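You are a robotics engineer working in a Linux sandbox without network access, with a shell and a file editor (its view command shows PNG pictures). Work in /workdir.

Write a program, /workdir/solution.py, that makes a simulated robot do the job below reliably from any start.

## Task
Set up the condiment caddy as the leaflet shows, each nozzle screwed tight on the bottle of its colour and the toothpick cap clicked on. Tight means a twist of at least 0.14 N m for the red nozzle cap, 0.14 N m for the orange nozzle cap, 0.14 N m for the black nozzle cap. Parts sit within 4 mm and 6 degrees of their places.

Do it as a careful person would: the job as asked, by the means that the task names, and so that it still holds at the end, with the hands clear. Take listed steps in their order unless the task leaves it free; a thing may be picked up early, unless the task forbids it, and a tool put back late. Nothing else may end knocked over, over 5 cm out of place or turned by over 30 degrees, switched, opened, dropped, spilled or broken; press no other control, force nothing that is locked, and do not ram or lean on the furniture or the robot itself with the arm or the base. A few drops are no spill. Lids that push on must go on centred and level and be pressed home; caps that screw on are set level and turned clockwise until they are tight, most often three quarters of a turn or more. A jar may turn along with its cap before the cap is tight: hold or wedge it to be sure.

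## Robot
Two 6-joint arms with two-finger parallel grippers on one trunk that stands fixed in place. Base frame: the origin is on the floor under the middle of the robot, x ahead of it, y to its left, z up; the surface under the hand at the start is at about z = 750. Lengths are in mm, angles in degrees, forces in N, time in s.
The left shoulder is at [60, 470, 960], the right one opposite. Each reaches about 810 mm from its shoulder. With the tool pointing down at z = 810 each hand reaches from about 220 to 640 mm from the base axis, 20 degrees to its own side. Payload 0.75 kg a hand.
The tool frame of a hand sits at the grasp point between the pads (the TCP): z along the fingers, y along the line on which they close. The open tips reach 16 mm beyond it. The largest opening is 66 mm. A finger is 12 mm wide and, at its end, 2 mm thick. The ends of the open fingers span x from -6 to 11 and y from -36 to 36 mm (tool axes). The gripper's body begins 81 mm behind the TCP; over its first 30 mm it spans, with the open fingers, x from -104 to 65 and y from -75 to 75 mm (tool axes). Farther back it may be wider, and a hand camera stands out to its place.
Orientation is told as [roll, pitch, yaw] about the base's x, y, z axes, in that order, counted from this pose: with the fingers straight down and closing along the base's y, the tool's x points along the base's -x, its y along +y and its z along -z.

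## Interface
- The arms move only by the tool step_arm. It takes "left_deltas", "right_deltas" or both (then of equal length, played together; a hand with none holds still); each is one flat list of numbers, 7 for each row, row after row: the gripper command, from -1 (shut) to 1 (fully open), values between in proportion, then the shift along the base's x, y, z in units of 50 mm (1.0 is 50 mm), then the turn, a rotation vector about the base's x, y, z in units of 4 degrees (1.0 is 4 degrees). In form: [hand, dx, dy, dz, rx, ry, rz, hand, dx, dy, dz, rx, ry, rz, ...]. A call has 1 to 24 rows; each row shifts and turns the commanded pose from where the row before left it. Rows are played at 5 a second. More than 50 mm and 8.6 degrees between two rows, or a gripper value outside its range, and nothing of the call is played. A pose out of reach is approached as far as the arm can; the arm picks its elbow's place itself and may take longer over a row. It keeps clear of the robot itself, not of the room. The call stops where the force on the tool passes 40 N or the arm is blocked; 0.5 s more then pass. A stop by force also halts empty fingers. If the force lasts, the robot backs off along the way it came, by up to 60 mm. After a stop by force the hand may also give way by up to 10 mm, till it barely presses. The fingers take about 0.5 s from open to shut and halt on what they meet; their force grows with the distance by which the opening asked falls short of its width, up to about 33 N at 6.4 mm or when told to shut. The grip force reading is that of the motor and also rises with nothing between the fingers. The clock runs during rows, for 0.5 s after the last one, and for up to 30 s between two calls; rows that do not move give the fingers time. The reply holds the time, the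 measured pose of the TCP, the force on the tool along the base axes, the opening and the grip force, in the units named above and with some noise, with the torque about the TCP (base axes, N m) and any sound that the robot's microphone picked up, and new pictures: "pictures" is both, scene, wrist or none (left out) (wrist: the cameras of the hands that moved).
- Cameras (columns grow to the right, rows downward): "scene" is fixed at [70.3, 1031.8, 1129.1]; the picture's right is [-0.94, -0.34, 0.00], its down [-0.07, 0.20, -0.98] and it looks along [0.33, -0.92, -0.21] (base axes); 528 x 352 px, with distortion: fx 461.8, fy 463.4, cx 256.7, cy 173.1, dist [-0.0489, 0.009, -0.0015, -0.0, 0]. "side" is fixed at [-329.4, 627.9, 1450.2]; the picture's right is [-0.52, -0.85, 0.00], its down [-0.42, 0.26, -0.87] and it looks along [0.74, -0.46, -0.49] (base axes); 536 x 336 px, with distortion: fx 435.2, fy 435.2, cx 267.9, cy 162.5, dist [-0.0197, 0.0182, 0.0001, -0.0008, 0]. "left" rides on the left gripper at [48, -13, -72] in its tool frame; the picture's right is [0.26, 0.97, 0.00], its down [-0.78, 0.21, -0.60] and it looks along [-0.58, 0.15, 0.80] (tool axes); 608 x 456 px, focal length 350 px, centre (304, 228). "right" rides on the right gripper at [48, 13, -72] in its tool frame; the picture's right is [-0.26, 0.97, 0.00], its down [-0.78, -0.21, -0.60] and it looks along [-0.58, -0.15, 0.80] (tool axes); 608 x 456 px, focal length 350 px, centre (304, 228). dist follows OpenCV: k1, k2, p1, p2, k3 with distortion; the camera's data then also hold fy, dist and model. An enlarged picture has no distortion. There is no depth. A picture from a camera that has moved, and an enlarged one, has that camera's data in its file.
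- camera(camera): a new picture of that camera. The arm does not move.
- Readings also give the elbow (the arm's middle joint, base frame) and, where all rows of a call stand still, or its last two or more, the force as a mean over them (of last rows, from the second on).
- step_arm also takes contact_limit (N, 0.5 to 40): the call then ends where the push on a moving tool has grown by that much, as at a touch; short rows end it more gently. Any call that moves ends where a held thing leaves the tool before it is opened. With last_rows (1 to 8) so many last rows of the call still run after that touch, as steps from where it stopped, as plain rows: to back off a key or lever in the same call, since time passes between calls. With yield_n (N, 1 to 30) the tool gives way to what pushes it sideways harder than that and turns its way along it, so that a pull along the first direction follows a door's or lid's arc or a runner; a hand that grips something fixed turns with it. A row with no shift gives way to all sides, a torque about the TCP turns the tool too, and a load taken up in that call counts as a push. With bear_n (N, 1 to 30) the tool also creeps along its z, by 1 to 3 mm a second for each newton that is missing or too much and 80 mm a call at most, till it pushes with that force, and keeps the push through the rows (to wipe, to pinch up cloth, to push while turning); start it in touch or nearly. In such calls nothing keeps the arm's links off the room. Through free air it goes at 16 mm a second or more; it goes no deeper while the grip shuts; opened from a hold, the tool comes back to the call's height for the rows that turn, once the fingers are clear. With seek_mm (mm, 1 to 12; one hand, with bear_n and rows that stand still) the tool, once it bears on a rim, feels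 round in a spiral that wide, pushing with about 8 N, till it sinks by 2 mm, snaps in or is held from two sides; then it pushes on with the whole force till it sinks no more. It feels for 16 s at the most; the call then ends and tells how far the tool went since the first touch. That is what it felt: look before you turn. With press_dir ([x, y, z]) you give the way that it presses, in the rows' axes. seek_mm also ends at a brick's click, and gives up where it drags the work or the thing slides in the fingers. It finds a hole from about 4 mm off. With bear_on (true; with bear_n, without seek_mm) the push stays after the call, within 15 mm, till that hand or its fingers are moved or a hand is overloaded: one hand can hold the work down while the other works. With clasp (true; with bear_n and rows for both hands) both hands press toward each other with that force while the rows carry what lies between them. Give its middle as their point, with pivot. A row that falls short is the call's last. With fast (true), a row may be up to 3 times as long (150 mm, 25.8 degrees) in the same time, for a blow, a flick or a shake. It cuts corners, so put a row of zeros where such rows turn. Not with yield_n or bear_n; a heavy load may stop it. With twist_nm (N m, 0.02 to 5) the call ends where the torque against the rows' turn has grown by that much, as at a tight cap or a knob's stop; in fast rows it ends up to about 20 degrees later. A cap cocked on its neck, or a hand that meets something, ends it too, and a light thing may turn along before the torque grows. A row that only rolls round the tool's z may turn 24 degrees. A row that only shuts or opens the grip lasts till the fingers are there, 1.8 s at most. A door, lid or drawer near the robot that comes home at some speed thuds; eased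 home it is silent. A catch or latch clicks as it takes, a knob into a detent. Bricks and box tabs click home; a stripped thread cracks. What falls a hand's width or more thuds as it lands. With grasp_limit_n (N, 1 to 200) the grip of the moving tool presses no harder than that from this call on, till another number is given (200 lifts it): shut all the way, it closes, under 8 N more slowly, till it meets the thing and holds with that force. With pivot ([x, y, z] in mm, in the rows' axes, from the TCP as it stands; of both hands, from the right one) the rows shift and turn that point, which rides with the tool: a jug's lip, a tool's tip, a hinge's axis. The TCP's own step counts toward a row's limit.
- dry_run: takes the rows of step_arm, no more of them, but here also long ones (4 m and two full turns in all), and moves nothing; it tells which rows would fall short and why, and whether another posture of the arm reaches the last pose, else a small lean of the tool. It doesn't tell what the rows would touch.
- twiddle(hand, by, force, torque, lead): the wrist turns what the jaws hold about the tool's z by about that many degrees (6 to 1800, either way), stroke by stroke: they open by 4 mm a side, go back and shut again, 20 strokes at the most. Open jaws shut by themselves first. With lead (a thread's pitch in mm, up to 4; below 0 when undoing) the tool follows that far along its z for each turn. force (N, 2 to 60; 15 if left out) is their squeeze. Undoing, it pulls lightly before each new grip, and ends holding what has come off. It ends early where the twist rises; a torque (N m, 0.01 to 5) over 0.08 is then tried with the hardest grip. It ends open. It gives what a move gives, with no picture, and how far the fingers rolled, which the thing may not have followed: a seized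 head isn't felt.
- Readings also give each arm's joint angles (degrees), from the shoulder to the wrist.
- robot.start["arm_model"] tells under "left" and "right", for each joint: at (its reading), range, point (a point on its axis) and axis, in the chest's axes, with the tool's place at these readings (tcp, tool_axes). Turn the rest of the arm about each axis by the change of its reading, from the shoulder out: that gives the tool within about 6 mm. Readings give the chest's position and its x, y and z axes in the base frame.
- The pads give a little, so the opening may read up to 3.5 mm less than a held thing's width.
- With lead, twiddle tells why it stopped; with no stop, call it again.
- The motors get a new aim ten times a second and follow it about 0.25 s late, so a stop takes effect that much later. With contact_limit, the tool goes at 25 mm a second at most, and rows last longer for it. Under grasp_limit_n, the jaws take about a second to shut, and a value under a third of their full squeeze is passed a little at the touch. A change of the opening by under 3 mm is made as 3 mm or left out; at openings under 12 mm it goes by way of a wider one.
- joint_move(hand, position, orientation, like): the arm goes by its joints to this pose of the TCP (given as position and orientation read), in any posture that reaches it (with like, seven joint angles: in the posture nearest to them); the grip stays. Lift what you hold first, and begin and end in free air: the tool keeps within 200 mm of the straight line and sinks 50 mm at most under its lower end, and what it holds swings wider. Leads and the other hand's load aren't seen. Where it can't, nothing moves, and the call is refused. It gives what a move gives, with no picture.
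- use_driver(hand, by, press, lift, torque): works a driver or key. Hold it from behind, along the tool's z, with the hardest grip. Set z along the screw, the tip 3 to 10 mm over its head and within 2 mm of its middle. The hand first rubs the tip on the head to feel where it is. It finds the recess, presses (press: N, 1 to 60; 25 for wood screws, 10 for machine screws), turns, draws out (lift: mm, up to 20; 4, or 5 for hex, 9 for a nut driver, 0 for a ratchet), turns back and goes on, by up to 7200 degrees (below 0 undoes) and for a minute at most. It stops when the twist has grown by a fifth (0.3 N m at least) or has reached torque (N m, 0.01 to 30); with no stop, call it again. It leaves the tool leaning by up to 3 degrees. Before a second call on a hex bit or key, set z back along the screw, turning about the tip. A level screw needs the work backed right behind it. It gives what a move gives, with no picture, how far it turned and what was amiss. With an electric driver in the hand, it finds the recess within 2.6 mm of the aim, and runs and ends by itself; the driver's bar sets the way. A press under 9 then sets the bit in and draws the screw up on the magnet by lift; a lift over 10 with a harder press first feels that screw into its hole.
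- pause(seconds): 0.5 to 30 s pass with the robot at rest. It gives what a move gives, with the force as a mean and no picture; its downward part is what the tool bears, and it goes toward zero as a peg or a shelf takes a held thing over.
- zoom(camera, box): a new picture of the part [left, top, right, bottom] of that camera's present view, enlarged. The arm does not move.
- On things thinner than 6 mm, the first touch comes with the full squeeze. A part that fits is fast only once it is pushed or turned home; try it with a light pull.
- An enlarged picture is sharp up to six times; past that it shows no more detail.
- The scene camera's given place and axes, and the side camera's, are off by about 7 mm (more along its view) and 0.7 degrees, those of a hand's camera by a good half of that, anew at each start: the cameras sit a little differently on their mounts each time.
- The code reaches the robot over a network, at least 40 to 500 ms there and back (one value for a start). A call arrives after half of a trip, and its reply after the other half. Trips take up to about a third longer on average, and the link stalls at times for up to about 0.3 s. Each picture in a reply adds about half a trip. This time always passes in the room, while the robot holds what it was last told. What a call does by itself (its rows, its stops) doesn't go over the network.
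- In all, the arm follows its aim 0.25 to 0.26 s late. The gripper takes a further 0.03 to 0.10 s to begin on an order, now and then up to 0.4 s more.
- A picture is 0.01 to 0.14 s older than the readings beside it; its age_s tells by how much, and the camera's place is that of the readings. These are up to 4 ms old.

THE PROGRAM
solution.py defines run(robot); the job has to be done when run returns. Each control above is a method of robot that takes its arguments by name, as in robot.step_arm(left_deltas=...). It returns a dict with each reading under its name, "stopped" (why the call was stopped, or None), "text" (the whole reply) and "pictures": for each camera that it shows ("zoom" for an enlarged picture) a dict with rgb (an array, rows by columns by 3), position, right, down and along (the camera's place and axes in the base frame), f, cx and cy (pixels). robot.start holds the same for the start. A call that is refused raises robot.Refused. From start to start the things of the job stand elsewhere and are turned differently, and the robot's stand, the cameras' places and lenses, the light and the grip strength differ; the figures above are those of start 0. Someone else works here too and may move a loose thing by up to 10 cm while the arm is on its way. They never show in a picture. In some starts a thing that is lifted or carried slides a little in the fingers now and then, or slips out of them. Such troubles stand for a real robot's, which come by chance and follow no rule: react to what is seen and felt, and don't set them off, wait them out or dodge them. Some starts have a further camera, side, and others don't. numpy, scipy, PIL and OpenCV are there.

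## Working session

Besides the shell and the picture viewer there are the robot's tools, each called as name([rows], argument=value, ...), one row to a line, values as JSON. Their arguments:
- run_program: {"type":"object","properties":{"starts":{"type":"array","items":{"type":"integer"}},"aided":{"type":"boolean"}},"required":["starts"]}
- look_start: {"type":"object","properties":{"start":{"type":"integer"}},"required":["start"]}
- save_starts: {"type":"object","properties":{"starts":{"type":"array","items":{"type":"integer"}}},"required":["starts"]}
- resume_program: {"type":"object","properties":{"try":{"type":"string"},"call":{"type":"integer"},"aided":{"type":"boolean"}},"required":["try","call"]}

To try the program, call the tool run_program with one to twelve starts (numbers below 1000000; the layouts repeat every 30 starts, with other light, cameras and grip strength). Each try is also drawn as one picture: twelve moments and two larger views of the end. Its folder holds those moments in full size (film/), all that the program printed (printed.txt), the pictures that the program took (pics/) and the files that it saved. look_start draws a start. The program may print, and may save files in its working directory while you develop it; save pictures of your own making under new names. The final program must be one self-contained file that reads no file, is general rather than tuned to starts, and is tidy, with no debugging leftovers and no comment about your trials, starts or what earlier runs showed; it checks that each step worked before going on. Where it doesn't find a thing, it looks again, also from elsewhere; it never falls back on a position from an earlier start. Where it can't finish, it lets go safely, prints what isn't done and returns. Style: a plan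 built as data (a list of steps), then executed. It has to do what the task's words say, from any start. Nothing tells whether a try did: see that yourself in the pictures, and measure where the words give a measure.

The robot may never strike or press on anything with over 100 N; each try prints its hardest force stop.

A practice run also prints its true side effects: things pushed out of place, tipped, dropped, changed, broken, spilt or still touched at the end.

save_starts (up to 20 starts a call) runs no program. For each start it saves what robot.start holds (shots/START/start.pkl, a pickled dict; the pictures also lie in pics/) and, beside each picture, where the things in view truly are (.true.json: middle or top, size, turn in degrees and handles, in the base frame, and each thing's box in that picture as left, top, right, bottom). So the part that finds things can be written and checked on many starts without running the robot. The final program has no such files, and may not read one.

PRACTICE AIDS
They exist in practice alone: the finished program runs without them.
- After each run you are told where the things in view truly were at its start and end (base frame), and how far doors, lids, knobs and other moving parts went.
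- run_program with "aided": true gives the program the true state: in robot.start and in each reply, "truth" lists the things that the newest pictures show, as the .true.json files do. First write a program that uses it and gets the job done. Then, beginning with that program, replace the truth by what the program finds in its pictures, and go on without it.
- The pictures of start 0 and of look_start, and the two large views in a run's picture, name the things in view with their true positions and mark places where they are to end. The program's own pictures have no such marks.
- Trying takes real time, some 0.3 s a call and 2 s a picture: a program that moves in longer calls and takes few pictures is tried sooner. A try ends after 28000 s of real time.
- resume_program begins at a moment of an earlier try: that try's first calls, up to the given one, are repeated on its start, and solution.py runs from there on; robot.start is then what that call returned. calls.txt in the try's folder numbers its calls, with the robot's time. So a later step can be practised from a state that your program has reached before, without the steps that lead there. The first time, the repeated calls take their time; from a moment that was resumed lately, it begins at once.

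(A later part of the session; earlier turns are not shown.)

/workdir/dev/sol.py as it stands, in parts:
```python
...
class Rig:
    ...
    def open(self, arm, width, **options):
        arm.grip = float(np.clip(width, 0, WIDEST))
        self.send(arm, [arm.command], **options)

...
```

```bash
cd /workdir; cat dev/exp.py | head -90; cut -c1-210 runs/021_start12/log.txt | head -90
```

```text
import sys,pickle,time
from sol import *
np.set_printoptions(suppress=True,linewidth=200,precision=2)
NAMES={'condiment caddy':'caddy','handle board':'handle','table number':'card','chilli sauce bottle':'red bottle','tomato sauce bottle':'orange bottle','soy sauce bottle':'black bottle','relish pot':'pot','pot lid':'lid','chopstick cup':'cup','chopstick bundle':'chopsticks','toothpick jar':'jar','tissue box':'tissue box','red nozzle cap':'red nozzle','orange nozzle cap':'orange nozzle','black nozzle cap':'black nozzle','toothpick jar cap':'jar cap'}
CAT=catalogue()
def tpose(o):
    n=NAMES[o['name']];S=CAT[n].shape
    R=rz(o['yaw']*DEG)@(rx(o['tilt']*DEG)@rz(90*DEG) if n=='chopsticks' else ry(o['tilt']*DEG))
    return pose(R,o['centre'])@pose(p=-S.middle*UP)
def truth(r): return {NAMES[o['name']]:tpose(o) for o in r['truth'] if o['name'] in NAMES}
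def light(v): return dict(rgb=v.rgb,f=v.focal,cx=v.centre[0]+.5,cy=v.centre[1]+.5,camera=v.camera,screens=[T for _,T in v.screens])
def heavy(d): return View(d,d['camera'],list(zip(FINGERS,d['screens'])))
def overlay(v,placed,others=(),col=(0,255,0),im=None):
    if im is None: im=(255*(v.rgb/255)**.75).astype('u1').copy()
    for shape,T in placed:
        c=contour(v,shape,T,[p for p in others if p[1] is not T],most=400)
        for (x,y),o in zip(c.pixels,c.outer): cv2.circle(im,(int(x*16),int(y*16)),9,col if o else (255,0,255),-1,cv2.LINE_AA,4)
    return im
import glob
def setup(robot,run):
    d=pickle.load(open(f'/workdir/runs/{run}/survey.pkl','rb'));tr=truth(robot.start)
    if 'arm_model' not in robot.start or len(robot.start['pictures'])<3:
        s=pickle.load(open(f'/workdir/shots/{run.split("start")[1]}/start.pkl','rb'));keep=robot.start;robot.start=s;rig=Rig(robot);robot.start=keep
        for a in rig.arms:a.read(keep);a.restart()
    else: rig=Rig(robot)
    for a,e in zip(rig.arms,d['errors']):a.set_errors(e)
    rig.fix=d['caddy']@inverse(d['truth']['caddy'])
    for n,T in tr.items(): rig.things[n].pose=rig.fix@T
    rig.things['rack'].pose=rig.fix@d['truth']['handle']@pose(p=(0,0,-8));rig.shots=[]
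    return rig
def say(rig,arm,tag,*names):
    r=rig.reply;tr={NAMES[o['name']]:o for o in r.get('truth',[])}
    print('%5.1f'%r['time'],tag,'miss',arm.tool()[:3,3]-arm.tool(arm.aim)[:3,3],'F',r[arm.name+'_wrist_force'],'M',r[arm.name+'_wrist_torque'],'op',arm.opening,*[(tr[n]['centre'],tr[n]['yaw'],tr[n]['tilt']) for n in names if n in tr],*[l for l in r['text'].split('\n') if not l.startswith(('left','right','time','chest','truth'))])
def peek(rig,arm,*things):
    r=rig.robot.camera(camera=arm.name);p=r['pictures'][arm.name];tool=arm.tool(arm.joints_at(p));v=View(p,tool@arm.mount,arm.fingers(tool,arm.opening))
    rig.reply={**rig.reply,'truth':r.get('truth',[])}
    out=[]
    for t,sp in things:
        f=fit([v],t.shape,t.pose,sp,rig.placed([t]));d=apply(f.pose,t.shape.middle)-t.middle
        print('   fit',t.name,'%.2f/%d'%(f.support,f.amount),d,rotvec(f.pose[:3,:3]@t.pose[:3,:3].T)/DEG)
        if f.support>.3:
            t.pose=f.pose
            if arm.load is t: arm.hold=inverse(arm.tool())@f.pose
    rig.shots.append(overlay(v,[(t.shape,t.pose) for t,_ in things],rig.placed()));return v
def grasp_at(p,az,tilt,spin=0): return pose(tool_axes(az,tilt*DEG,0,spin*DEG),p)
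def pick(rig,arm,t,make,width,lift=45,**k):
    park(rig,rig.other(arm));arm.grip=min(66,width+18);T=make();back=-T[:3,2]
    rig.travel(arm,arm.joints(shifted(T,back*50)));rig.glide(arm,shifted(T,back*30),rest=2);rig.learn(arm)
    peek(rig,arm,(t,freedom(3,0,0,(3 if t.period or t.pose[2,2]<.5 else 0)*DEG)));T=make()
    rig.glide(arm,T,40,1);say(rig,arm,'at grasp')
    rig.open(arm,0,**k);say(rig,arm,'shut',t.name)
    peek(rig,arm,(t,freedom(2,1,2*DEG,(4 if t.period or t.pose[2,2]<.5 else 0)*DEG)));arm.load=t;arm.hold=inverse(arm.tool())@t.pose
    rig.glide(arm,shifted(T,lift*UP),rest=1);peek(rig,arm,(t,freedom(1,1,2*DEG,(2 if t.period or t.pose[2,2]<.5 else 0)*DEG)));say(rig,arm,'lifted',t.name)
def leave(rig,arm,w,back):
    rig.open(arm,w,grasp_limit_n=200);arm.load=None;rig.glide(arm,shifted(arm.tool(arm.aim),back))
def nearest(t,ref):
    G=t.goal;a=heading((inverse(G)@ref)[:3,0]);a=a-wrap(a,t.period) if t.period else a
    return G@pose(rz(a))
def insert(rig,arm,t,yaw,tol=.8,hover=4,tries=5,over=5):
    ref=pose(rz(yaw));T=nearest(t,ref)@inverse(arm.hold)
    rig.travel(arm,arm.joints(shifted(T,UP*(t.depth+35))));rig.glide(arm,shifted(T,UP*(t.depth+14)),rest=2)
    peek(rig,arm,(t,freedom(1,1,2*DEG,2*DEG*bool(t.period))),(t.base,freedom(2,0,0,.5*DEG*bool(t.base.period))))
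    T=nearest(t,ref)@inverse(arm.hold)
    for i in range(tries):
        m=rig.settle(arm,shifted(T,UP*(t.depth+hover)),12*UP,tol,arm.hold[:3,3]);say(rig,arm,'settled %s'%m)
        s=rig.glide(arm,shifted(T,UP*(t.depth-min(12,t.depth+over))),25,1);h=(t.pose[:3,3]-t.goal[:3,3]);say(rig,arm,'peck %s'%h)
        if h[2]<t.depth-3: break
        rig.glide(arm,shifted(T,UP*(t.depth+hover)))
    rig.glide(arm,shifted(T,-UP*over),30,1);say(rig,arm,'down %s'%(t.pose[:3,3]-t.goal[:3,3]));return T
def finish(rig,cols=5,scale=.62):
    import mont;mont.mont(rig.shots[-20:],out='shots.png',cols=cols,scale=scale)
def survey_data(run):
    d=pickle.load(open(f'/workdir/runs/{run}/survey.pkl','rb'));fix=d['caddy']@inverse(d['truth']['caddy'])
    return [heavy(v) for v in d['views']],{n:fix@T for n,T in d['truth'].items()},d
RUNS=['012_start0','012_start5']+['018_start%d'%s for s in(7,16,28,12,3,13)]
   0     0  PLAN cup 0.3 R tilt 20 z73 x0 op 64 at [ 552. -300.  750.] seat R tilt 20 z73 x0 op 58 at [482.  -7. 758.] 0s
   4    13  v001 cup 0.72/115 d [ 0.7 -0.3  0.1] [-0.1 -0.1  0. ] err [ 0.7 -0.3  0.1]
   7    16  v002 cup 0.70/129 d [-0.3  0.1  0.7] [ 0.  -0.1  0. ] err [ 0.3 -0.2  0.7]
   8    18  settled [0.  0.7 0.6]
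   9    20  shut cup miss [1.1 0.4 0.7] F [-7.0, -3.3, 2.1] M [0.11, -0.05, -0.04] op 43.1
  11    21  v003 cup 0.70/131 d [-0.5 -0.8  0.2] [ 0.1  0.6 -0.2] err [ 0.8 -0.2  0.6]
  11    21  ONWARD cup seat R tilt 21 z73 x0 op 58 at [482.  -7. 758.] 0.2 0s
  14    26  v004 cup 0.79/131 d [-0.2  0.2 -0.6] [ 0.   0.  -0.2] err [-0.6 -0.9  0.1]
  14    26  v004 caddy 0.95/103 d [ 0.7 -0.2 -0.3] [ 0.   0.1 -0. ] err [ 0.7 -0.2 -0.3]
  15    28  settled [-0.6  0.1 -0.7]
  16    29  glide 30 miss [-0.1  0.3 -0. ] F [0.7, 1.0, 2.6] M [-0.2, 0.08, 0.02] op 43.1
  17    31  let go miss [0.8 0.4 5.4] F [-1.5, -1.7, 8.0] M [-0.27, 0.27, -0.02] op 43.1
  21    35   v005 caddy 0.88/148 d [-0.6  0.2  0.3] [-0.1  0.1  0. ] err [ 0.1 -0.1  0.3]
  21    35   v005 cup 0.78/109 d [0.5 0.5 0.1] [ 0.2 -0.   0. ] err [-0.5 -0.   0.1]
  21    35  CHECK cup True [ 1.3 -0.1  0.4] true off seat [1.8 0.3 0. ] tilt 0.0 yaw -15.0
  21    35  CHECKPOINT cup
  21    35  PLAN handle 3.1 L tilt 40 z101 x45 op 32 at [644. 279. 758.] seat L tilt 40 z101 x45 op 26 at [498. -51. 758.] 0s
  25    43  v006 handle 0.56/131 d [-2.  -1.8 -5.3] [ 0.9  0.6 -2. ] err [-2.  -1.8 -5.3]
  28    46  v007 handle 0.57/151 d [ 2.1 -5.7  1.2] [-0.7  0.5  2. ] err [ 0.1 -7.5  1.2]
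  31    51  settled [-0.8 -0.3  0.2]
  32    52  shut handle miss [-0.6 -0.5 -0.4] F [-16.7, 0.2, 3.0] M [0.18, -0.2, 0.12] op 11.6
  34    54  v008 handle 0.56/111 d [-1.1  0.1  3.6] [ 1.8  1.2 -1.6] err [-1.3 -8.1  4. ]
  34    54  ONWARD handle seat L tilt 42 z101 x45 op 26 at [498. -51. 758.] 1.5 0s
  39    63  v009 handle 0.58/107 d [-1.2 -1.9  2.9] [-1.2  1.4  1.1] err [-8.8 -1.1  8.1]
  39    63  v009 caddy 0.00/0 d [0. 0. 0.] [0. 0. 0.] err [ 0.1 -0.1  0. ]
  46    75  settled [-243.5  232.5    9.6]
  47    77  glide 30 miss [-168.   212.5   17.4] F [3.8, 0.0, 4.1] M [0.28, 0.1, -0.12] op 11.6
  48    80  wiggled 1.5 miss [-171.8  209.    23.1] F [1.7, -1.1, 2.0] M [0.25, 0.08, -0.03] op 11.6
  49    84  wiggled 2.5 miss [-172.6  209.3   21.3] F [1.9, -1.9, 2.6] M [0.23, 0.09, -0.09] op 11.6
  50    88  wiggled 3.5 miss [-172.8  208.8   23.1] F [1.5, -0.8, 3.3] M [0.21, 0.19, -0.02] op 11.6
  52    90  v010 handle 0.57/120 d [ 7.2 -2.5 -7.2] [-3.8 -8.6 -0.4] err [-9.8  3.7  2. ]
  52    90  v010 caddy 0.00/0 d [0. 0. 0.] [0. 0. 0.] err [ 0.1 -0.1  0. ]
  55    96    !! None ['heard: thud']
  59   102  settled [-238.8  174.6  -10.5]
  60   103  glide 30 miss [-209.7  158.9   -4. ] F [6.9, -6.3, 7.2] M [0.48, 0.11, -0.23] op 11.7
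  61   105  let go miss [-210.4  161.6    2.3] F [6.8, -2.4, 21.4] M [0.69, -0.03, -0.3] op 12.1
  65   112     !! stopped in row 6 (left hand): the held thing left the tool; the commanded pose is now the measured one ['stopped in row 6 (left hand): the held thing left the tool; the commanded pose is now t
  66   112   v011 caddy 0.02/9 d [-0.   0.8 -0.2] [-0.  -0.  -0.2] err [ 0.1  0.8 -0.2]
  66   112   v011 handle 0.00/0 d [0. 0. 0.] [0. 0. 0.] err [ 269.5 -208.1  -60. ]
  66   112  CHECK handle True [0. 0. 0.] true off seat [-224.   194.9   85. ] tilt 57.0 yaw -20.0
  66   112  CHECKPOINT handle
  66   112  PLAN card 3.2 L tilt 60 z57 x0 op 24 at [594. 278. 758.] seat L tilt 60 z57 x0 op 18 at [498. -51. 854.] 0s
  67   117   !! stopped in row 19 (left hand): the force on the tool passed its limit at 40 N (the readings are from after the stop); the commanded pose is now the measured one ['heard: thud, thud', 'stops so f
  67   117  RECOVER the left arm was stopped: stopped in row 19 (left hand): the force on the tool passed its limit at 40 N (the readings are from after the stop); the commanded pose is now the measured one
  68   118    !! None ['stops so far: 1, the hardest at 40 N']
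  69   119     !! stopped in row 3 (left hand): the force on the tool passed its limit at 40 N (the readings are from after the stop); the commanded pose is now the measured one ['stops so far: 2, the hardest a
  70   120     !! stopped in row 4 (left hand): the force on the tool passed its limit at 40 N (the readings are from after the stop); the commanded pose is now the measured one ['stops so far: 3, the hardest a
  71   122    !! None ['stops so far: 3, the hardest at 40 N']
  71   122  PLAN card 3.2 L tilt 60 z57 x0 op 24 at [594. 278. 758.] seat L tilt 60 z57 x0 op 18 at [498. -51. 854.] 0s
  72   123   !! stopped in row 3 (left hand): the force on the tool passed its limit at 40 N (the readings are from after the stop); the commanded pose is now the measured one ['stops so far: 4, the hardest at 
  72   123  RECOVER the left arm was stopped: stopped in row 3 (left hand): the force on the tool passed its limit at 40 N (the readings are from after the stop); the commanded pose is now the measured one
  73   124    !! None ['stops so far: 4, the hardest at 40 N']
  74   125     !! stopped in row 3 (left hand): the force on the tool passed its limit at 40 N (the readings are from after the stop); the commanded pose is now the measured one ['stops so far: 5, the hardest a
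  75   127     !! stopped in row 4 (left hand): the force on the tool passed its limit at 40 N (the readings are from after the stop); the commanded pose is now the measured one ['stops so far: 6, the hardest a
  76   128    !! None ['stops so far: 6, the hardest at 40 N']
  76   128  PLAN card 3.2 L tilt 60 z57 x0 op 24 at [594. 278. 758.] seat L tilt 60 z57 x0 op 18 at [498. -51. 854.] 0s
  77   129   !! stopped in row 4 (left hand): the force on the tool passed its limit at 40 N (the readings are from after the stop); the commanded pose is now the measured one ['stops so far: 7, the hardest at 
  77   129  RECOVER the left arm was stopped: stopped in row 4 (left hand): the force on the tool passed its limit at 40 N (the readings are from after the stop); the commanded pose is now the measured one
  78   130    !! None ['stops so far: 7, the hardest at 40 N']
  79   132     !! stopped in row 4 (left hand): the force on the tool passed its limit at 40 N (the readings are from after the stop); the commanded pose is now the measured one ['stops so far: 8, the hardest a
  80   134     !! None ['stops so far: 8, the hardest at 40 N']
  81   135    !! None ['stops so far: 8, the hardest at 40 N']
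  81   135  PLAN card 3.2 L tilt 60 z57 x0 op 24 at [594. 278. 758.] seat L tilt 60 z57 x0 op 18 at [498. -51. 854.] 0s
  82   138   !! stopped in row 10 (left hand): the arm was blocked; the commanded pose is now the measured one ['stops so far: 9, the hardest at 40 N', 'stopped in row 10 (left hand): the arm was blocked; the c
  82   138  RECOVER the left arm was stopped: stopped in row 10 (left hand): the arm was blocked; the commanded pose is now the measured one
  83   139    !! None ['stops so far: 9, the hardest at 40 N']
  84   140     !! stopped in row 4 (left hand): the force on the tool passed its limit at 40 N (the readings are from after the stop); the commanded pose is now the measured one ['stops so far: 10, the hardest 
  85   142     !! stopped in row 5 (left hand): the force on the tool passed its limit at 40 N (the readings are from after the stop); the commanded pose is now the measured one ['stops so far: 11, the hardest 
  86   142    !! None ['stops so far: 11, the hardest at 40 N']
  86   142  PLAN card 3.2 L tilt 60 z57 x0 op 24 at [594. 278. 758.] seat L tilt 60 z57 x0 op 18 at [498. -51. 854.] 0s
  87   145   !! None ['stops so far: 11, the hardest at 40 N']
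  88   147   !! stopped in row 9 (left hand): the force on the tool passed its limit at 42 N (the readings are from after the stop); the commanded pose is now the measured one ['stops so far: 12, the hardest at
  88   147  RECOVER the left arm was stopped: stopped in row 9 (left hand): the force on the tool passed its limit at 42 N (the readings are from after the stop); the commanded pose is now the measured one
  89   148    !! None ['stops so far: 12, the hardest at 42 N']
  90   150     !! stopped in row 6 (left hand): the force on the tool passed its limit at 40 N (the readings are from after the stop); the commanded pose is now the measured one ['stops so far: 13, the hardest 
  91   152     !! stopped in row 8 (left hand): the force on the tool passed its limit at 40 N (the readings are from after the stop); the commanded pose is now the measured one ['stops so far: 14, the hardest 
  92   153    !! None ['stops so far: 14, the hardest at 42 N']
  92   153  PLAN card 3.2 L tilt 60 z57 x0 op 24 at [594. 278. 758.] seat L tilt 60 z57 x0 op 18 at [498. -51. 854.] 0s
  93   155   !! stopped in row 5 (left hand): the force on the tool passed its limit at 40 N (the readings are from after the stop); the commanded pose is now the measured one ['stops so far: 15, the hardest at
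  93   155  RECOVER the left arm was stopped: stopped in row 5 (left hand): the force on the tool passed its limit at 40 N (the readings are from after the stop); the commanded pose is now the measured one
  94   156    !! None ['stops so far: 15, the hardest at 42 N']
  95   157    !! None ['stops so far: 15, the hardest at 42 N']
  95   157  PLAN card 3.2 L tilt 60 z57 x0 op 24 at [594. 278. 758.] seat L tilt 60 z57 x0 op 18 at [498. -51. 854.] 0s
  96   159   !! None ['stops so far: 15, the hardest at 42 N']
  97   160   !! None ['stops so far: 15, the hardest at 42 N']
  98   161   !! None ['stops so far: 15, the hardest at 42 N']
  99   161  v012 card 0.00/0 d [0. 0. 0.] [0. 0. 0.] err [0.1 0.  0. ]
 100   162    !! None ['stops so far: 15, the hardest at 42 N']
 101   163   !! None ['stops so far: 15, the hardest at 42 N']
 102   163  v013 card 0.00/0 d [0. 0. 0.] [0. 0. 0.] err [0.1 0.  0. ]
```

```bash
cd /workdir/dev; cat > j4.py <<'E'
import pickle,sys,numpy as np
np.set_printoptions(suppress=True,linewidth=200,precision=1)
D=np.pi/180
raw=pickle.load(open('/workdir/runs/%s/raw.pkl'%sys.argv[1],'rb'))
a,b=int(sys.argv[2]),int(sys.argv[3])
for r in raw:
    if a<=r['n']<=b:
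        print(r['n'],r['arm'],len(r['cmd']),'last cmd',r['cmd'][-1]/D,'q',r['q']/D,r['stop'])
        if len(sys.argv)>4 and r['n']==int(sys.argv[4]): print(r['cmd']/D)
E
python3 j4.py 021_start12 32 41 36; sed -n 34,39p ../runs/021_start12/calls.txt | cut -c1-300
```

```text
32 left 1 last cmd [ -1.2  59.2  40.7 -42.   82.4 -81.9] q [ -1.2  57.4  43.7 -41.1  80.8 -82. ] None
33 left 6 last cmd [ -1.2  55.8  37.3 -41.2  86.  -85.1] q [ -1.2  56.6  39.9 -40.5  84.5 -85.1] None
37 left 50 last cmd [-64.2  59.9  25.3  38.9  80.4 113.9] q [-21.4  26.3  79.5 -18.3 113.4 -20. ] None
38 left 6 last cmd [-64.2  59.9  32.3  39.9  75.3 109.9] q [-21.4  26.4  83.6 -17.6 107.5 -18.3] None
40 left 9 last cmd [-67.5  60.8  32.9  42.2  67.2 112.9] q [-30.3  26.6  83.5 -15.5 105.1 -15.8] None
41 left 2 last cmd [-70.7  64.   27.2  45.4  65.2 117.9] q [-38.4  26.5  82.1 -12.6 104.4 -16.3] None
34 53.7 s camera
35 59.5 s step_arm
36 60.3 s step_arm
37 61.3 s step_arm
38 63.1 s step_arm
39 63.4 s camera
```

View /workdir/runs/021_start12/v008.jpg

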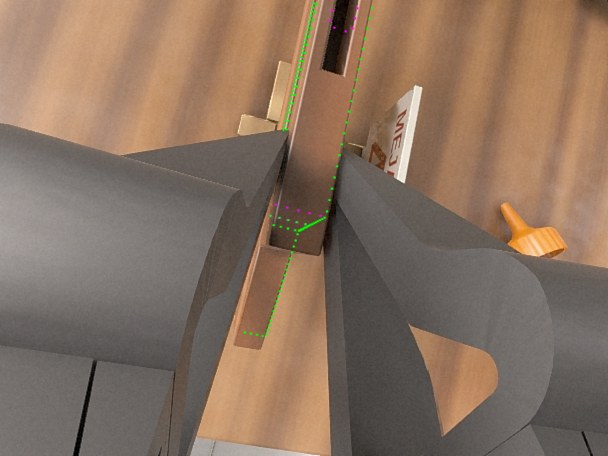

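```bash
cd /workdir/dev; python3 j4.py 021_start12 37 37 37; cat ../runs/021_start12/printed.txt | head -5; ls ../runs/021_start12/film
```

```text
37 left 50 last cmd [-64.2  59.9  25.3  38.9  80.4 113.9] q [-21.4  26.3  79.5 -18.3 113.4 -20. ] None
[[ -0.7  47.4  48.1 -41.8  82.  -86.9]
 [  1.7  41.8  54.9 -42.   77.6 -90.1]
 [  4.1  36.3  61.6 -41.9  73.1 -93.4]
 [  6.5  30.9  68.3 -41.3  68.8 -96.8]
 [  6.4  28.4  70.8 -41.9  68.9 -96.1]
 [  4.1  28.3  70.1 -42.7  72.7 -91.8]
 [  1.9  28.3  70.  -43.1  76.6 -87.6]
 [ -0.3  28.2  69.8 -43.2  80.6 -83.5]
 [ -2.4  28.1  69.6 -42.8  84.5 -79.4]
 [ -4.4  28.1  69.4 -42.2  88.5 -75.2]
 [ -6.4  28.   69.3 -41.5  92.5 -70.9]
 [ -8.3  28.   69.1 -40.5  96.5 -66.5]
 [-10.2  27.9  69.  -39.1 100.4 -62. ]
 [-12.1  27.8  68.8 -37.5 104.2 -57.2]
 [-13.9  27.8  68.7 -35.4 107.9 -52.3]
 [-15.6  27.7  68.5 -33.  111.4 -47. ]
 [-17.4  27.7  68.4 -30.2 114.7 -41.4]
 [-19.   27.6  68.2 -26.9 117.7 -35.4]
 [-20.7  27.6  68.1 -23.2 120.5 -29.1]
 [-22.4  27.5  68.  -19.1 122.8 -22.3]
 [-24.   27.5  67.8 -14.5 124.7 -15.2]
 [-25.6  27.4  67.7  -9.7 126.1  -7.7]
 [-27.2  27.4  67.6  -4.5 126.9  -0. ]
 [-28.9  27.3  67.4   0.7 127.1   7.8]
 [-30.5  27.2  67.3   5.9 126.5  15.5]
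 [-32.1  27.2  67.2  11.  125.5  23.2]
 [-33.7  27.2  67.1  15.7 124.1  30.6]
 [-35.3  27.1  67.   20.1 122.1  37.6]
 [-36.9  27.   66.8  24.1 119.8  44.3]
 [-38.6  27.   66.7  27.6 117.1  50.7]
 [-40.3  26.9  66.6  30.7 114.1  56.6]
 [-42.   26.9  66.4  33.4 110.8  62.3]
 [-43.8  26.8  66.3  35.6 107.4  67.6]
 [-45.6  26.7  66.1  37.5 103.8  72.7]
 [-47.4  26.7  66.   38.9 100.1  77.6]
 [-49.3  26.6  65.9  40.1  96.4  82.2]
 [-51.3  26.6  65.7  40.8  92.6  86.8]
 [-53.3  26.5  65.5  41.3  88.8  91.3]
 [-55.4  26.4  65.4  41.5  85.1  95.7]
 [-57.5  26.3  65.2  41.   81.4 100.2]
 [-59.7  26.3  65.   40.5  77.8 104.6]
 [-62.   26.2  64.9  39.7  74.3 109.1]
 [-64.3  26.1  64.7  38.7  71.  113.7]
 [-66.1  26.6  64.2  37.4  68.  118. ]
 [-64.5  30.7  61.6  36.2  65.7 121.4]
 [-62.3  34.9  57.4  33.9  62.  127.4]
 [-60.   39.3  52.9  30.9  58.5 133.8]
 [-61.6  46.3  43.6  34.4  65.6 126.4]
 [-62.9  53.2  34.4  37.   72.9 119.9]
 [-64.2  59.9  25.3  38.9  80.4 113.9]]
cup True
handle True
the left arm was stopped: stopped in row 19 (left hand): the force on the tool passed its limit at 40 N (the readings are from after the stop); the commanded pose is now the measured one
the left arm was stopped: stopped in row 3 (left hand): the force on the tool passed its limit at 40 N (the readings are from after the stop); the commanded pose is now the measured one
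the left arm was stopped: stopped in row 4 (left hand): the force on the tool passed its limit at 40 N (the readings are from after the stop); the commanded pose is now the measured one
00_0s.png
01_39s.png
02_80s.png
03_118s.png
04_168s.png
05_235s.png
06_328s.png
07_464s.png
08_636s.png
09_745s.png
10_871s.png
11_1014s.png
```

View /workdir/runs/021_start12/v009.jpg

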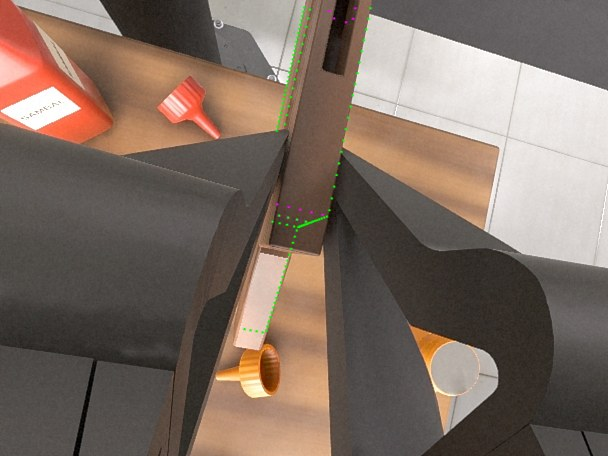

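```bash
cd /workdir/dev; cat mont.py; for s in 5 0 28; do echo == $s; cut -c1-190 ../runs/021_start$s/log.txt | sed -n '/PLAN handle/,/CHECKPOINT card/p' | head -48; done
```

```text
import cv2,numpy as np
def mont(ims,out='/workdir/dev/t.png',cols=3,scale=1,labels=None):
    h=max(i.shape[0] for i in ims);w=max(i.shape[1] for i in ims);L=[]
    for k,i in enumerate(ims):
        if i.ndim==2:i=np.dstack([i]*3)
        c=np.zeros((h,w,3),np.uint8);c[:i.shape[0],:i.shape[1]]=i[:,:,::-1]
        if scale!=1:c=cv2.resize(c,None,fx=scale,fy=scale,interpolation=cv2.INTER_AREA if scale<1 else cv2.INTER_CUBIC)
        cv2.putText(c,str(labels[k] if labels is not None else k),(4,18),0,.6,(0,255,255),2);L.append(c)
    while len(L)%cols:L.append(np.zeros_like(L[0]))
    cv2.imwrite(out,np.vstack([np.hstack(L[i:i+cols]) for i in range(0,len(L),cols)]))
== 5
  27    43  PLAN handle 1.0 L tilt 20 z101 x0 op 32 at [603. 247. 758.] seat L tilt 20 z101 x0 op 26 at [406. -43. 758.] 0s
  31    51  v006 handle 0.65/142 d [ 0.8 -2.8 -2. ] [-0.5  0.1  0.2] err [ 0.8 -2.8 -2. ]
  34    54  v007 handle 0.71/165 d [ 0.   2.5 -0.1] [ 0.2 -0.   0.1] err [ 0.8 -0.3 -0.1]
  41    65  settled [0.2 1.3 2.6]
  42    66  shut handle miss [-0.   1.3  2.3] F [-8.5, 3.2, 2.8] M [-0.02, 0.05, 0.01] op 11.5
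  44    68  v008 handle 0.70/92 d [-0.2  1.3  0.6] [ 0.3 -0.2 -0.1] err [0.  0.4 0.2]
  44    68  ONWARD handle seat L tilt 20 z101 x0 op 26 at [406. -43. 758.] 0.3 0s
  47    74  v009 handle 0.75/92 d [0.1 0.2 0.2] [ 0.3  0.5 -0. ] err [-0.7  0.8  0.7]
  47    74  v009 caddy 0.91/93 d [0.3 0.6 0.4] [ 0.1 -0.1  0. ] err [0.1 0.3 0.4]
  54    85  settled [-0.8 -0.5 -2. ]
  55    86  glide 30 miss [3.8 3.  3.9] F [4.1, -0.8, 10.5] M [0.31, 0.46, -0.1] op 11.7
  56    88  let go miss [ 7.   1.5 15.5] F [0.2, 3.3, 15.9] M [0.34, 0.47, -0.15] op 11.8
  60    92   v010 caddy 0.92/113 d [-0.4 -0.3  0. ] [-0.  -0.1  0. ] err [-0.3 -0.   0. ]
  60    92   v010 handle 0.67/88 d [-0.2  0.2 -5.2] [-0.6 -0.  -0.1] err [ 0.8 -0.5 -5.2]
  60    92  CHECK handle True [ 0.2 -5.2  0.6] true off seat [-1. -1.  0.] tilt 0.0 yaw 0.0
  60    92  CHECKPOINT handle
  60    92  PLAN card 0.7 L tilt 20 z57 x0 op 24 at [556. 256. 758.] seat L tilt 20 z57 x0 op 18 at [407. -42. 849.] 1s
  63    96  v011 card 0.80/76 d [0.9 0.2 1.5] [0.3 0.4 0.3] err [0.6 0.5 1.5]
  66   100  v012 card 0.72/134 d [ 0.3 -3.4 -0.9] [-1.1  0.1 -0.6] err [ 0.9 -2.9 -0.9]
  69   104  settled [ 1.1 -1.2 -0.3]
  70   106  shut card miss [ 0.7 -1.2 -0.7] F [-9.8, 3.2, 3.4] M [-0.08, -0.2, 0.1] op 2.9
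  72   107  v013 card 0.63/82 d [ 0.6  0.7 -0.7] [ 2.3  0.1 -0.2] err [ 0.3 -2.5 -2.5]
  72   107  ONWARD card seat L tilt 22 z57 x0 op 18 at [407. -42. 849.] 0.3 0s
  75   112  v014 card 0.68/85 d [ 0.3 -0.5 -1.2] [ 0.3  0.1 -0.1] err [ 1.  -2.1 -3.6]
  75   112  v014 handle 0.00/0 d [ 5.4  1.1 -0.4] [ 0.2 -2.4  2.5] err [ 6.3  0.5 -5.7]
  80   120  settled [-0.1 -0.3  0.3]
  81   122  glide 30 miss [-3.9 -0.8 -1. ] F [8.9, -11.1, 6.1] M [0.37, 0.15, -0.08] op 2.9
  82   123  let go miss [-0.1 -1.3  7.1] F [10.5, -12.2, 11.7] M [0.46, 0.14, -0.06] op 2.9
  86   127   v015 handle 0.76/36 d [ 4.1 -0.1 -0.5] [-0.2 -3.4 -0.2] err [ 4.  -0.7 -5.7]
  86   127   v015 card 0.82/98 d [0.3 0.4 5.7] [0.7 0.4 0. ] err [ 0.2 -0.4  0.5]
  86   127  CHECK card False [1.5 6.4 3.9] true off seat [-1.  0.  0.] tilt 0.0 yaw 0.0
  86   127  PLAN card 0.3 R tilt 10 z57 x0 op 24 at [409. -41. 855.] seat R tilt 10 z57 x0 op 18 at [411. -42. 849.] 1s
  90   135  v016 card 0.90/67 d [-5.2 -0.1 -0.4] [-0.3 -2.6  0.3] err [-0.1 -0.8  0.7]
  93   139  v017 card 0.78/107 d [ 0.3  0.  -0.3] [-0.4 -3.5 -0.3] err [ 0.3 -0.8  0.7]
  98   147  settled [-0.5  0.8 -1.4]
  99   148  shut card miss [ 0.8  0.9 -1.7] F [8.3, 7.0, 9.0] M [-0.3, 0.26, 0.08] op 2.9
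 101   150  v018 card 0.61/88 d [-0.4  0.6 -0.4] [0.1 0.1 0. ] err [ 0.8 -0.1  0.2]
 101   150  ONWARD card seat R tilt 10 z57 x0 op 18 at [411. -42. 849.] 0.1 0s
 104   153  v019 card 0.61/88 d [ 0.1  0.2 -0.7] [-0.3  0.   0.1] err [ 0.3 -0.  -0.8]
 104   153  v019 handle 0.81/87 d [ 0.4  2.1 -0.1] [ 0.4 -3.5  0.2] err [ 4.4  1.4 -5.4]
 109   160  settled [ 0.2  0.7 -1.1]
 110   162  glide 30 miss [ 2.9  1.7 14.4] F [2.9, 2.4, 17.8] M [-0.4, 0.3, 0.01] op 2.9
 111   166  wiggled 1.5 miss [ 3.1  1.9 14.3] F [-8.1, -9.8, 7.8] M [0.05, -0.13, 0.01] op 2.9
 112   169  wiggled 2.5 miss [ 2.8  2.1 14.3] F [-4.4, -3.9, 10.3] M [-0.03, 0.01, -0.01] op 2.9
 113   173  wiggled 3.5 miss [ 2.4  1.9 14.1] F [-5.2, -5.7, 9.9] M [0.0, -0.12, -0.02] op 2.9
 115   176  v020 card 0.61/90 d [ 0.6 -0.3 -0.4] [-1.8 -0.  -0.1] err [ 1.3  0.4 -1.3]
 115   176  v020 handle 0.86/86 d [ 3.1  1.  -0.4] [ 0.9 -7.1  0. ] err [ 8.5  2.3 -5.6]
 116   177  settled [-0.9 -0.4 -0.5]
== 0
  29    50  PLAN handle 4.4 L tilt 50 z101 x-45 op 32 at [681. 144. 758.] hands R tilt 10 z101 x0 op 32 at [400.  13. 927.] 0s
  33    57  v006 handle 0.70/123 d [-1.  -1.3  0.3] [-0.  -0.   0.1] err [-1.  -1.3  0.3]
  36    60  v007 handle 0.72/161 d [-0.1  0.4  0.5] [-0.   0.1 -0. ] err [-1.1 -0.8  0.5]
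  41    68  settled [-0.   0.9 -0.4]
  42    69  shut handle miss [-0.   0.8 -0.5] F [-11.3, 2.5, 2.4] M [0.0, 0.15, -0.07] op 11.7
  44    71  v008 handle 0.69/113 d [-0.2  0.1  0.5] [0.2 0.2 0.1] err [-0.5 -1.3  1.3]
  44    71  ONWARD handle hands R tilt 10 z101 x0 op 32 at [400.  14. 927.] 0.5 0s
  47    77  v009 handle 0.60/114 d [-0.3  0.5  0.1] [-0.  -0.1 -0.1] err [-1.2 -1.2  0. ]
  50    82  v010 handle 0.73/151 d [-3.2  1.9 -7.4] [-1.5  2.3  0.7] err [-4.7 -0.1 -7.6]
  53    85  v011 handle 0.67/196 d [-0.2  0.5 -1.9] [-1.  -0.2 -0.2] err [-0.9 -1.4 -1.4]
  56    89  settled [ 0.1  0.  -2.2]
  57    90  shut handle miss [ 0.2  0.1 -3. ] F [-3.7, -5.5, 1.7] M [0.17, 0.05, 0.03] op 11.3
  57    90  let go miss [3.9 0.3 4.1] F [7.7, -7.7, 0.4] M [-0.06, 0.08, 0.01] op 11.3
  62    97  v012 handle 0.65/126 d [-0.4  0.8  2. ] [0.8 0.2 0.3] err [-1.3 -0.5 -0.6]
  62    97  ONWARD handle seat R tilt 9 z101 x0 op 26 at [ 497. -158.  758.] 0.2 0s
  65   105  v013 handle 0.61/143 d [ 2.   1.3 -2.2] [ 0.9 -0.9  0.5] err [ 1.1  3.5 -3.2]
  65   105  v013 caddy 0.87/128 d [0.1 0.1 0.3] [-0.1 -0.  -0.1] err [0.1 0.2 0.3]
  72   115  settled [0.9 1.2 1.8]
  73   117  glide 30 miss [1.2 0.2 2.3] F [-0.2, -0.5, 2.6] M [-0.19, 0.04, 0.05] op 11.3
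  74   118  let go miss [ 3.1  2.  13.8] F [1.8, 1.1, 14.9] M [-0.09, 0.17, 0.06] op 11.3
  78   122   v014 caddy 0.86/164 d [-0.  -0.2  0.4] [-0.  -0.1 -0. ] err [ 0.1 -0.1  0.4]
  78   122   v014 handle 0.57/155 d [1.6 0.4 5.1] [-3.9 -1.2  0.3] err [ 1.7  5.5 -7.9]
  78   122  CHECK handle False [4.1 4.8 4. ] true off seat [12.7  0.1 13.5] tilt 8.0 yaw 0.0
  78   122  PLAN handle 0.2 R tilt 0 z101 x0 op 32 at [ 500. -161.  763.] seat R tilt 0 z101 x0 op 26 at [ 497. -158.  758.] 0s
  81   125  v015 handle 0.65/94 d [-0.2 -0.3 -0. ] [-0.5  0.3  0.3] err [ 1.6  5.2 -8.3]
  84   129  v016 handle 0.69/123 d [-0.5 -1.7  4.6] [-2.4  0.3 -0.4] err [ 1.1  3.5 -3.7]
  87   133  settled [-0.1  0.8 -1.2]
  88   134  shut handle miss [-0.9  0.5 -1.9] F [-13.1, -8.9, 0.0] M [0.16, -0.19, 0.0] op 11.3
  90   136  v017 handle 0.69/114 d [ 0.3 -0.8  2.2] [-0.7  1.   0.1] err [ 0.1  2.  -2.5]
  90   136  ONWARD handle seat R tilt 1 z101 x0 op 26 at [ 497. -158.  758.] 0.1 0s
  93   139  v018 handle 0.72/116 d [-0.8 -0.3  0.1] [ 0.1  1.  -0.3] err [-0.6  2.1 -1.9]
  93   139  v018 caddy 0.89/121 d [0.1 0.  0. ] [-0.1 -0.   0.1] err [ 0.2 -0.   0. ]
  98   147  settled [-0.2  0.3  1.7]
  99   148  glide 30 miss [ 2.9 -0.1  7.9] F [8.5, 4.9, 12.8] M [-0.22, 0.36, -0.01] op 11.3
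 100   152  wiggled 1.5 miss [ 0.7 -0.4  7.7] F [-8.4, -6.8, 2.2] M [0.27, -0.15, -0.03] op 11.3
 101   156  wiggled 2.5 miss [1.2 0.1 7.4] F [-2.5, -1.2, 3.9] M [-0.05, 0.4, -0.01] op 11.3
 102   160  wiggled 3.5 miss [-0.5 -0.1  7. ] F [2.0, 1.8, 4.9] M [-0.31, 0.19, 0.02] op 11.3
 104   162  v019 handle 0.68/114 d [ 0.1 -2.   1.3] [-3.2 -0.1  0. ] err [-0.8 -0.8 -2.3]
 104   162  v019 caddy 0.88/118 d [-0.1  0.2  0.2] [-0.1 -0.1 -0. ] err [0.2 0.1 0.2]
 105   164  settled [-0.8 -0.1  1. ]
 106   166  glide 30 miss [1.7 1.1 7.7] F [5.2, 3.2, 12.1] M [-0.16, 0.31, 0.0] op 11.3
 107   170  wiggled 1.5 miss [1.1 0.9 7.6] F [-7.6, -5.4, 2.7] M [0.27, -0.16, 0.0] op 11.3
 108   174  wiggled 2.5 miss [0.1 1.4 7.3] F [-12.0, -7.8, 2.1] M [0.29, -0.19, -0.01] op 11.3
 109   178  wiggled 3.5 miss [0.4 0.6 6.9] F [-6.2, -4.4, 1.9] M [0.21, -0.02, -0.03] op 11.3
 111   180  v020 handle 0.73/116 d [-0.8 -1.6  2.5] [-0.2  0.7  0. ] err [-1.2  0.8 -0.4]
 111   180  v020 caddy 0.90/120 d [ 0.1 -0.2  0.1] [ 0.  -0.1 -0. ] err [ 0.3 -0.   0.1]
 112   182  settled [ 0.2 -0.1  0.6]
 113   184  glide 30 miss [3.1 0.2 9.2] F [4.5, 2.5, 12.8] M [-0.15, 0.26, 0.01] op 11.3
== 28
  21    42  PLAN handle 1.6 L tilt 40 z101 x0 op 32 at [494. 198. 758.] seat L tilt 40 z101 x0 op 26 at [ 409. -135.  758.] 0s
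  25    50  v006 handle 0.75/123 d [-2.6 -3.  -1.4] [-0.7  0.1  0. ] err [-2.6 -3.  -1.4]
  28    54  v007 handle 0.77/169 d [ 0.5  1.8 -0.1] [-0.4  0.1  0. ] err [-2.1 -1.2 -0.1]
  29    56  settled [0.2 0.1 0.5]
  30    58  shut handle miss [ 3.  -0.9  0.4] F [-1.8, 2.1, 0.8] M [-0.13, -0.03, 0.04] op 11.5
  32    60  v008 handle 0.78/142 d [0.1 0.9 0.6] [0.4 0.3 0. ] err [-2.8 -0.5  0.1]
  32    60  ONWARD handle seat L tilt 40 z101 x0 op 26 at [ 409. -135.  758.] 0.8 0s
  35    67  v009 handle 0.75/143 d [-0.   0.1 -0.6] [-0.  0.  0.] err [ 0.1 -0.9 -0.3]
  35    67  v009 caddy 0.86/56 d [-0.3  0.4 -0.5] [ 0.  -0.3  0.3] err [-0.8  0.2 -0.5]
  42    79  settled [1.7 0.  2.4]
  43    81  glide 30 miss [-0.3 -1.5  9.7] F [1.3, -2.2, 6.8] M [0.38, 0.18, -0.09] op 11.5
  44    85  wiggled 1.5 miss [ 0.1 -1.4  5.2] F [12.3, -18.9, -1.5] M [0.28, 0.12, -0.08] op 11.5
  45    89  wiggled 2.5 miss [-0.2  0.5 -0.9] F [15.1, -22.2, -3.8] M [0.08, 0.15, -0.08] op 11.5
  46    92  let go miss [-0.3 -0.4  5. ] F [1.7, -3.6, 3.9] M [0.39, 0.13, -0.11] op 11.5
  50    96   v010 caddy 0.91/97 d [0.1 0.2 0.1] [ 0.1 -0.1 -0.1] err [-0.6  0.4  0.1]
  50    96   v010 handle 0.68/114 d [ 0.8 -0.6 -0.6] [-0.1 -0.3 -0.3] err [-0.  -0.4 -0.6]
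  50    96  CHECK handle True [ 1.2 -0.7  0.3] true off seat [0. 0. 0.] tilt 0.0 yaw 0.0
  50    96  CHECKPOINT handle
  50    96  PLAN card 1.9 L tilt 40 z57 x0 op 24 at [442. 202. 758.] seat L tilt 40 z57 x0 op 18 at [ 409. -135.  853.] 0s
  54   105  v011 card 0.80/74 d [-0.4 -4.2  2.6] [-0.6 -0.1  0.1] err [-2.3 -3.8  2.6]
  57   108  v012 card 0.71/116 d [-0.   4.   0.8] [ 0.1  0.2 -0.4] err [-2.3  0.2  0.8]
  58   111  settled [ 0.5 -0.2  1.8]
  59   112  shut card miss [-0.1  0.5  0.8] F [11.3, -14.0, 0.4] M [0.14, 0.17, 0.12] op 2.9
  61   114  v013 card 0.68/100 d [0.2 0.1 0.7] [-0.6 -0.2  0.1] err [-2.2  0.5 -0.6]
  61   114  ONWARD card seat L tilt 41 z57 x0 op 18 at [ 409. -135.  853.] 1.0 0s
  64   122  v014 card 0.68/93 d [ 0.5 -1.2 -4.6] [ 0.   0.1 -0.2] err [ 0.1 -0.9 -0.6]
  64   122  v014 handle 0.86/37 d [-1.2  0.7  0.1] [-0.3  0.8  0.3] err [-1.1  0.4 -0.6]
  71   135  settled [0.3 0.1 1.5]
  72   137  glide 30 miss [-0.4 -0.1  1.3] F [-0.3, 0.2, 4.2] M [0.25, 0.09, -0.03] op 2.9
  73   138  let go miss [-0.1 -0.7  4.7] F [7.0, -10.7, 8.4] M [0.42, 0.16, -0.08] op 2.9
  77   143   v015 handle 0.89/47 d [ 4.2 -0.5 -0.7] [-0.1 -3.4  0.3] err [ 3.1 -1.2 -1.5]
  77   143   v015 card 0.86/84 d [ 0.3 -0.   1.4] [ 0.1  0.4 -0.3] err [-1.   0.7  0.7]
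  77   143  CHECK card True [1.7 2.3 3.8] true off seat [ 1.  -0.2  0. ] tilt 0.0 yaw 0.0
  77   143  CHECKPOINT card
```

```bash
cd /workdir/dev; for s in 5 0; do echo == $s; cut -c1-200 ../runs/021_start$s/log.txt | grep -E "!!|CHECK|RECOVER|PLAN|LOCATE|recognise|raised" | head -34; done; grep -l "left the tool" ../runs/*/log.txt
```

```text
== 5
   0     0  PLAN cup 0.1 R tilt 10 z73 x0 op 64 at [ 564. -188.  750.] seat R tilt 10 z73 x0 op 58 at [451. -27. 758.] 0s
  27    43  CHECK cup True [ 0.6 -0.3  0.2] true off seat [ 0. -1.  0.] tilt 0.0 yaw 75.0
  27    43  CHECKPOINT cup
  27    43  PLAN handle 1.0 L tilt 20 z101 x0 op 32 at [603. 247. 758.] seat L tilt 20 z101 x0 op 26 at [406. -43. 758.] 0s
  60    92  CHECK handle True [ 0.2 -5.2  0.6] true off seat [-1. -1.  0.] tilt 0.0 yaw 0.0
  60    92  CHECKPOINT handle
  60    92  PLAN card 0.7 L tilt 20 z57 x0 op 24 at [556. 256. 758.] seat L tilt 20 z57 x0 op 18 at [407. -42. 849.] 1s
  86   127  CHECK card False [1.5 6.4 3.9] true off seat [-1.  0.  0.] tilt 0.0 yaw 0.0
  86   127  PLAN card 0.3 R tilt 10 z57 x0 op 24 at [409. -41. 855.] seat R tilt 10 z57 x0 op 18 at [411. -42. 849.] 1s
 163   275     !! None ['heard: thud']
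 164   275  check_seat raised the card is not where it should be
 164   275  RECOVER the card is not where it should be
 166   278  LOCATE card
 175   288   recognise card False False true [363.0, -115.0, 786.0]
 184   303   recognise card False False true [363.0, -115.0, 786.0]
 224   361   recognise card False False true [363.0, -115.0, 786.0]
 224   361  locate raised the card is not to be found
 224   361  RECOVER the card is not to be found
 226   369  LOCATE card
 235   383   recognise card False False true [363.0, -115.0, 786.0]
 244   394   recognise card False False true [363.0, -115.0, 786.0]
 284   449   recognise card False False true [363.0, -115.0, 786.0]
 284   449  locate raised the card is not to be found
 284   449  RECOVER the card is not to be found
 286   456  LOCATE card
 295   468   recognise card False False true [363.0, -115.0, 786.0]
 304   483   recognise card False False true [363.0, -115.0, 786.0]
 344   542   recognise card False False true [363.0, -115.0, 786.0]
 344   542  locate raised the card is not to be found
 344   542  RECOVER the card is not to be found
 347   550  LOCATE card
 356   563   recognise card False False true [363.0, -115.0, 786.0]
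 365   576   recognise card False False true [363.0, -115.0, 786.0]
 405   630   recognise card False False true [363.0, -115.0, 786.0]
== 0
   0     0  PLAN cup 0.1 R tilt 10 z73 x0 op 64 at [ 510. -337.  750.] seat R tilt 10 z73 x0 op 58 at [ 541. -142.  758.] 0s
  29    50  CHECK cup True [ 0.8 -0.6  0.5] true off seat [ 0.2 -0.3  0. ] tilt 0.0 yaw 119.0
  29    50  CHECKPOINT cup
  29    50  PLAN handle 4.4 L tilt 50 z101 x-45 op 32 at [681. 144. 758.] hands R tilt 10 z101 x0 op 32 at [400.  13. 927.] 0s
  78   122  CHECK handle False [4.1 4.8 4. ] true off seat [12.7  0.1 13.5] tilt 8.0 yaw 0.0
  78   122  PLAN handle 0.2 R tilt 0 z101 x0 op 32 at [ 500. -161.  763.] seat R tilt 0 z101 x0 op 26 at [ 497. -158.  758.] 0s
 121   201  CHECK handle False [ 6.4 -2.6  3.5] true off seat [1. 0. 0.] tilt 0.0 yaw 0.0
 121   201  PLAN handle 0.6 R tilt 0 z101 x0 op 26 at [ 491. -156.  755.] seat R tilt 0 z101 x0 op 26 at [ 497. -158.  758.] 0s
 143   228  CHECK handle True [ 0.9 -0.7  0.5] true off seat [0. 0. 0.] tilt 0.0 yaw 0.0
 143   228  CHECKPOINT handle
 143   228  PLAN card 5.0 L tilt 40 z57 x-18 op 24 at [632. 131. 758.] hands R tilt 20 z57 x18 op 24 at [330.  10. 904.] 0s
 228   378  check_seat raised the card is not where it should be
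 228   378  RECOVER the card is not where it should be
 231   382  LOCATE card
 240   395   recognise card False False true [506.0, -156.0, 819.0]
 249   410   recognise card False False true [506.0, -156.0, 819.0]
 289   463   recognise card False False true [506.0, -156.0, 819.0]
 289   463  locate raised the card is not to be found
 289   463  RECOVER the card is not to be found
 292   471  LOCATE card
 301   484   recognise card False False true [506.0, -156.0, 819.0]
 310   496   recognise card False False true [506.0, -156.0, 819.0]
 350   553   recognise card False False true [506.0, -156.0, 819.0]
 350   553  locate raised the card is not to be found
 350   553  RECOVER the card is not to be found
 353   561  LOCATE card
 362   573   recognise card False False true [506.0, -156.0, 819.0]
 371   586   recognise card False False true [506.0, -156.0, 819.0]
 411   642   recognise card False False true [506.0, -156.0, 819.0]
 411   642  locate raised the card is not to be found
 411   642  RECOVER the card is not to be found
 414   651  LOCATE card
 423   661   recognise card False False true [506.0, -156.0, 819.0]
 432   674   recognise card True [ 270. -178.  793.] true [506.0, -156.0, 819.0]
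../runs/021_start12/log.txt
../runs/021_start28/log.txt
```

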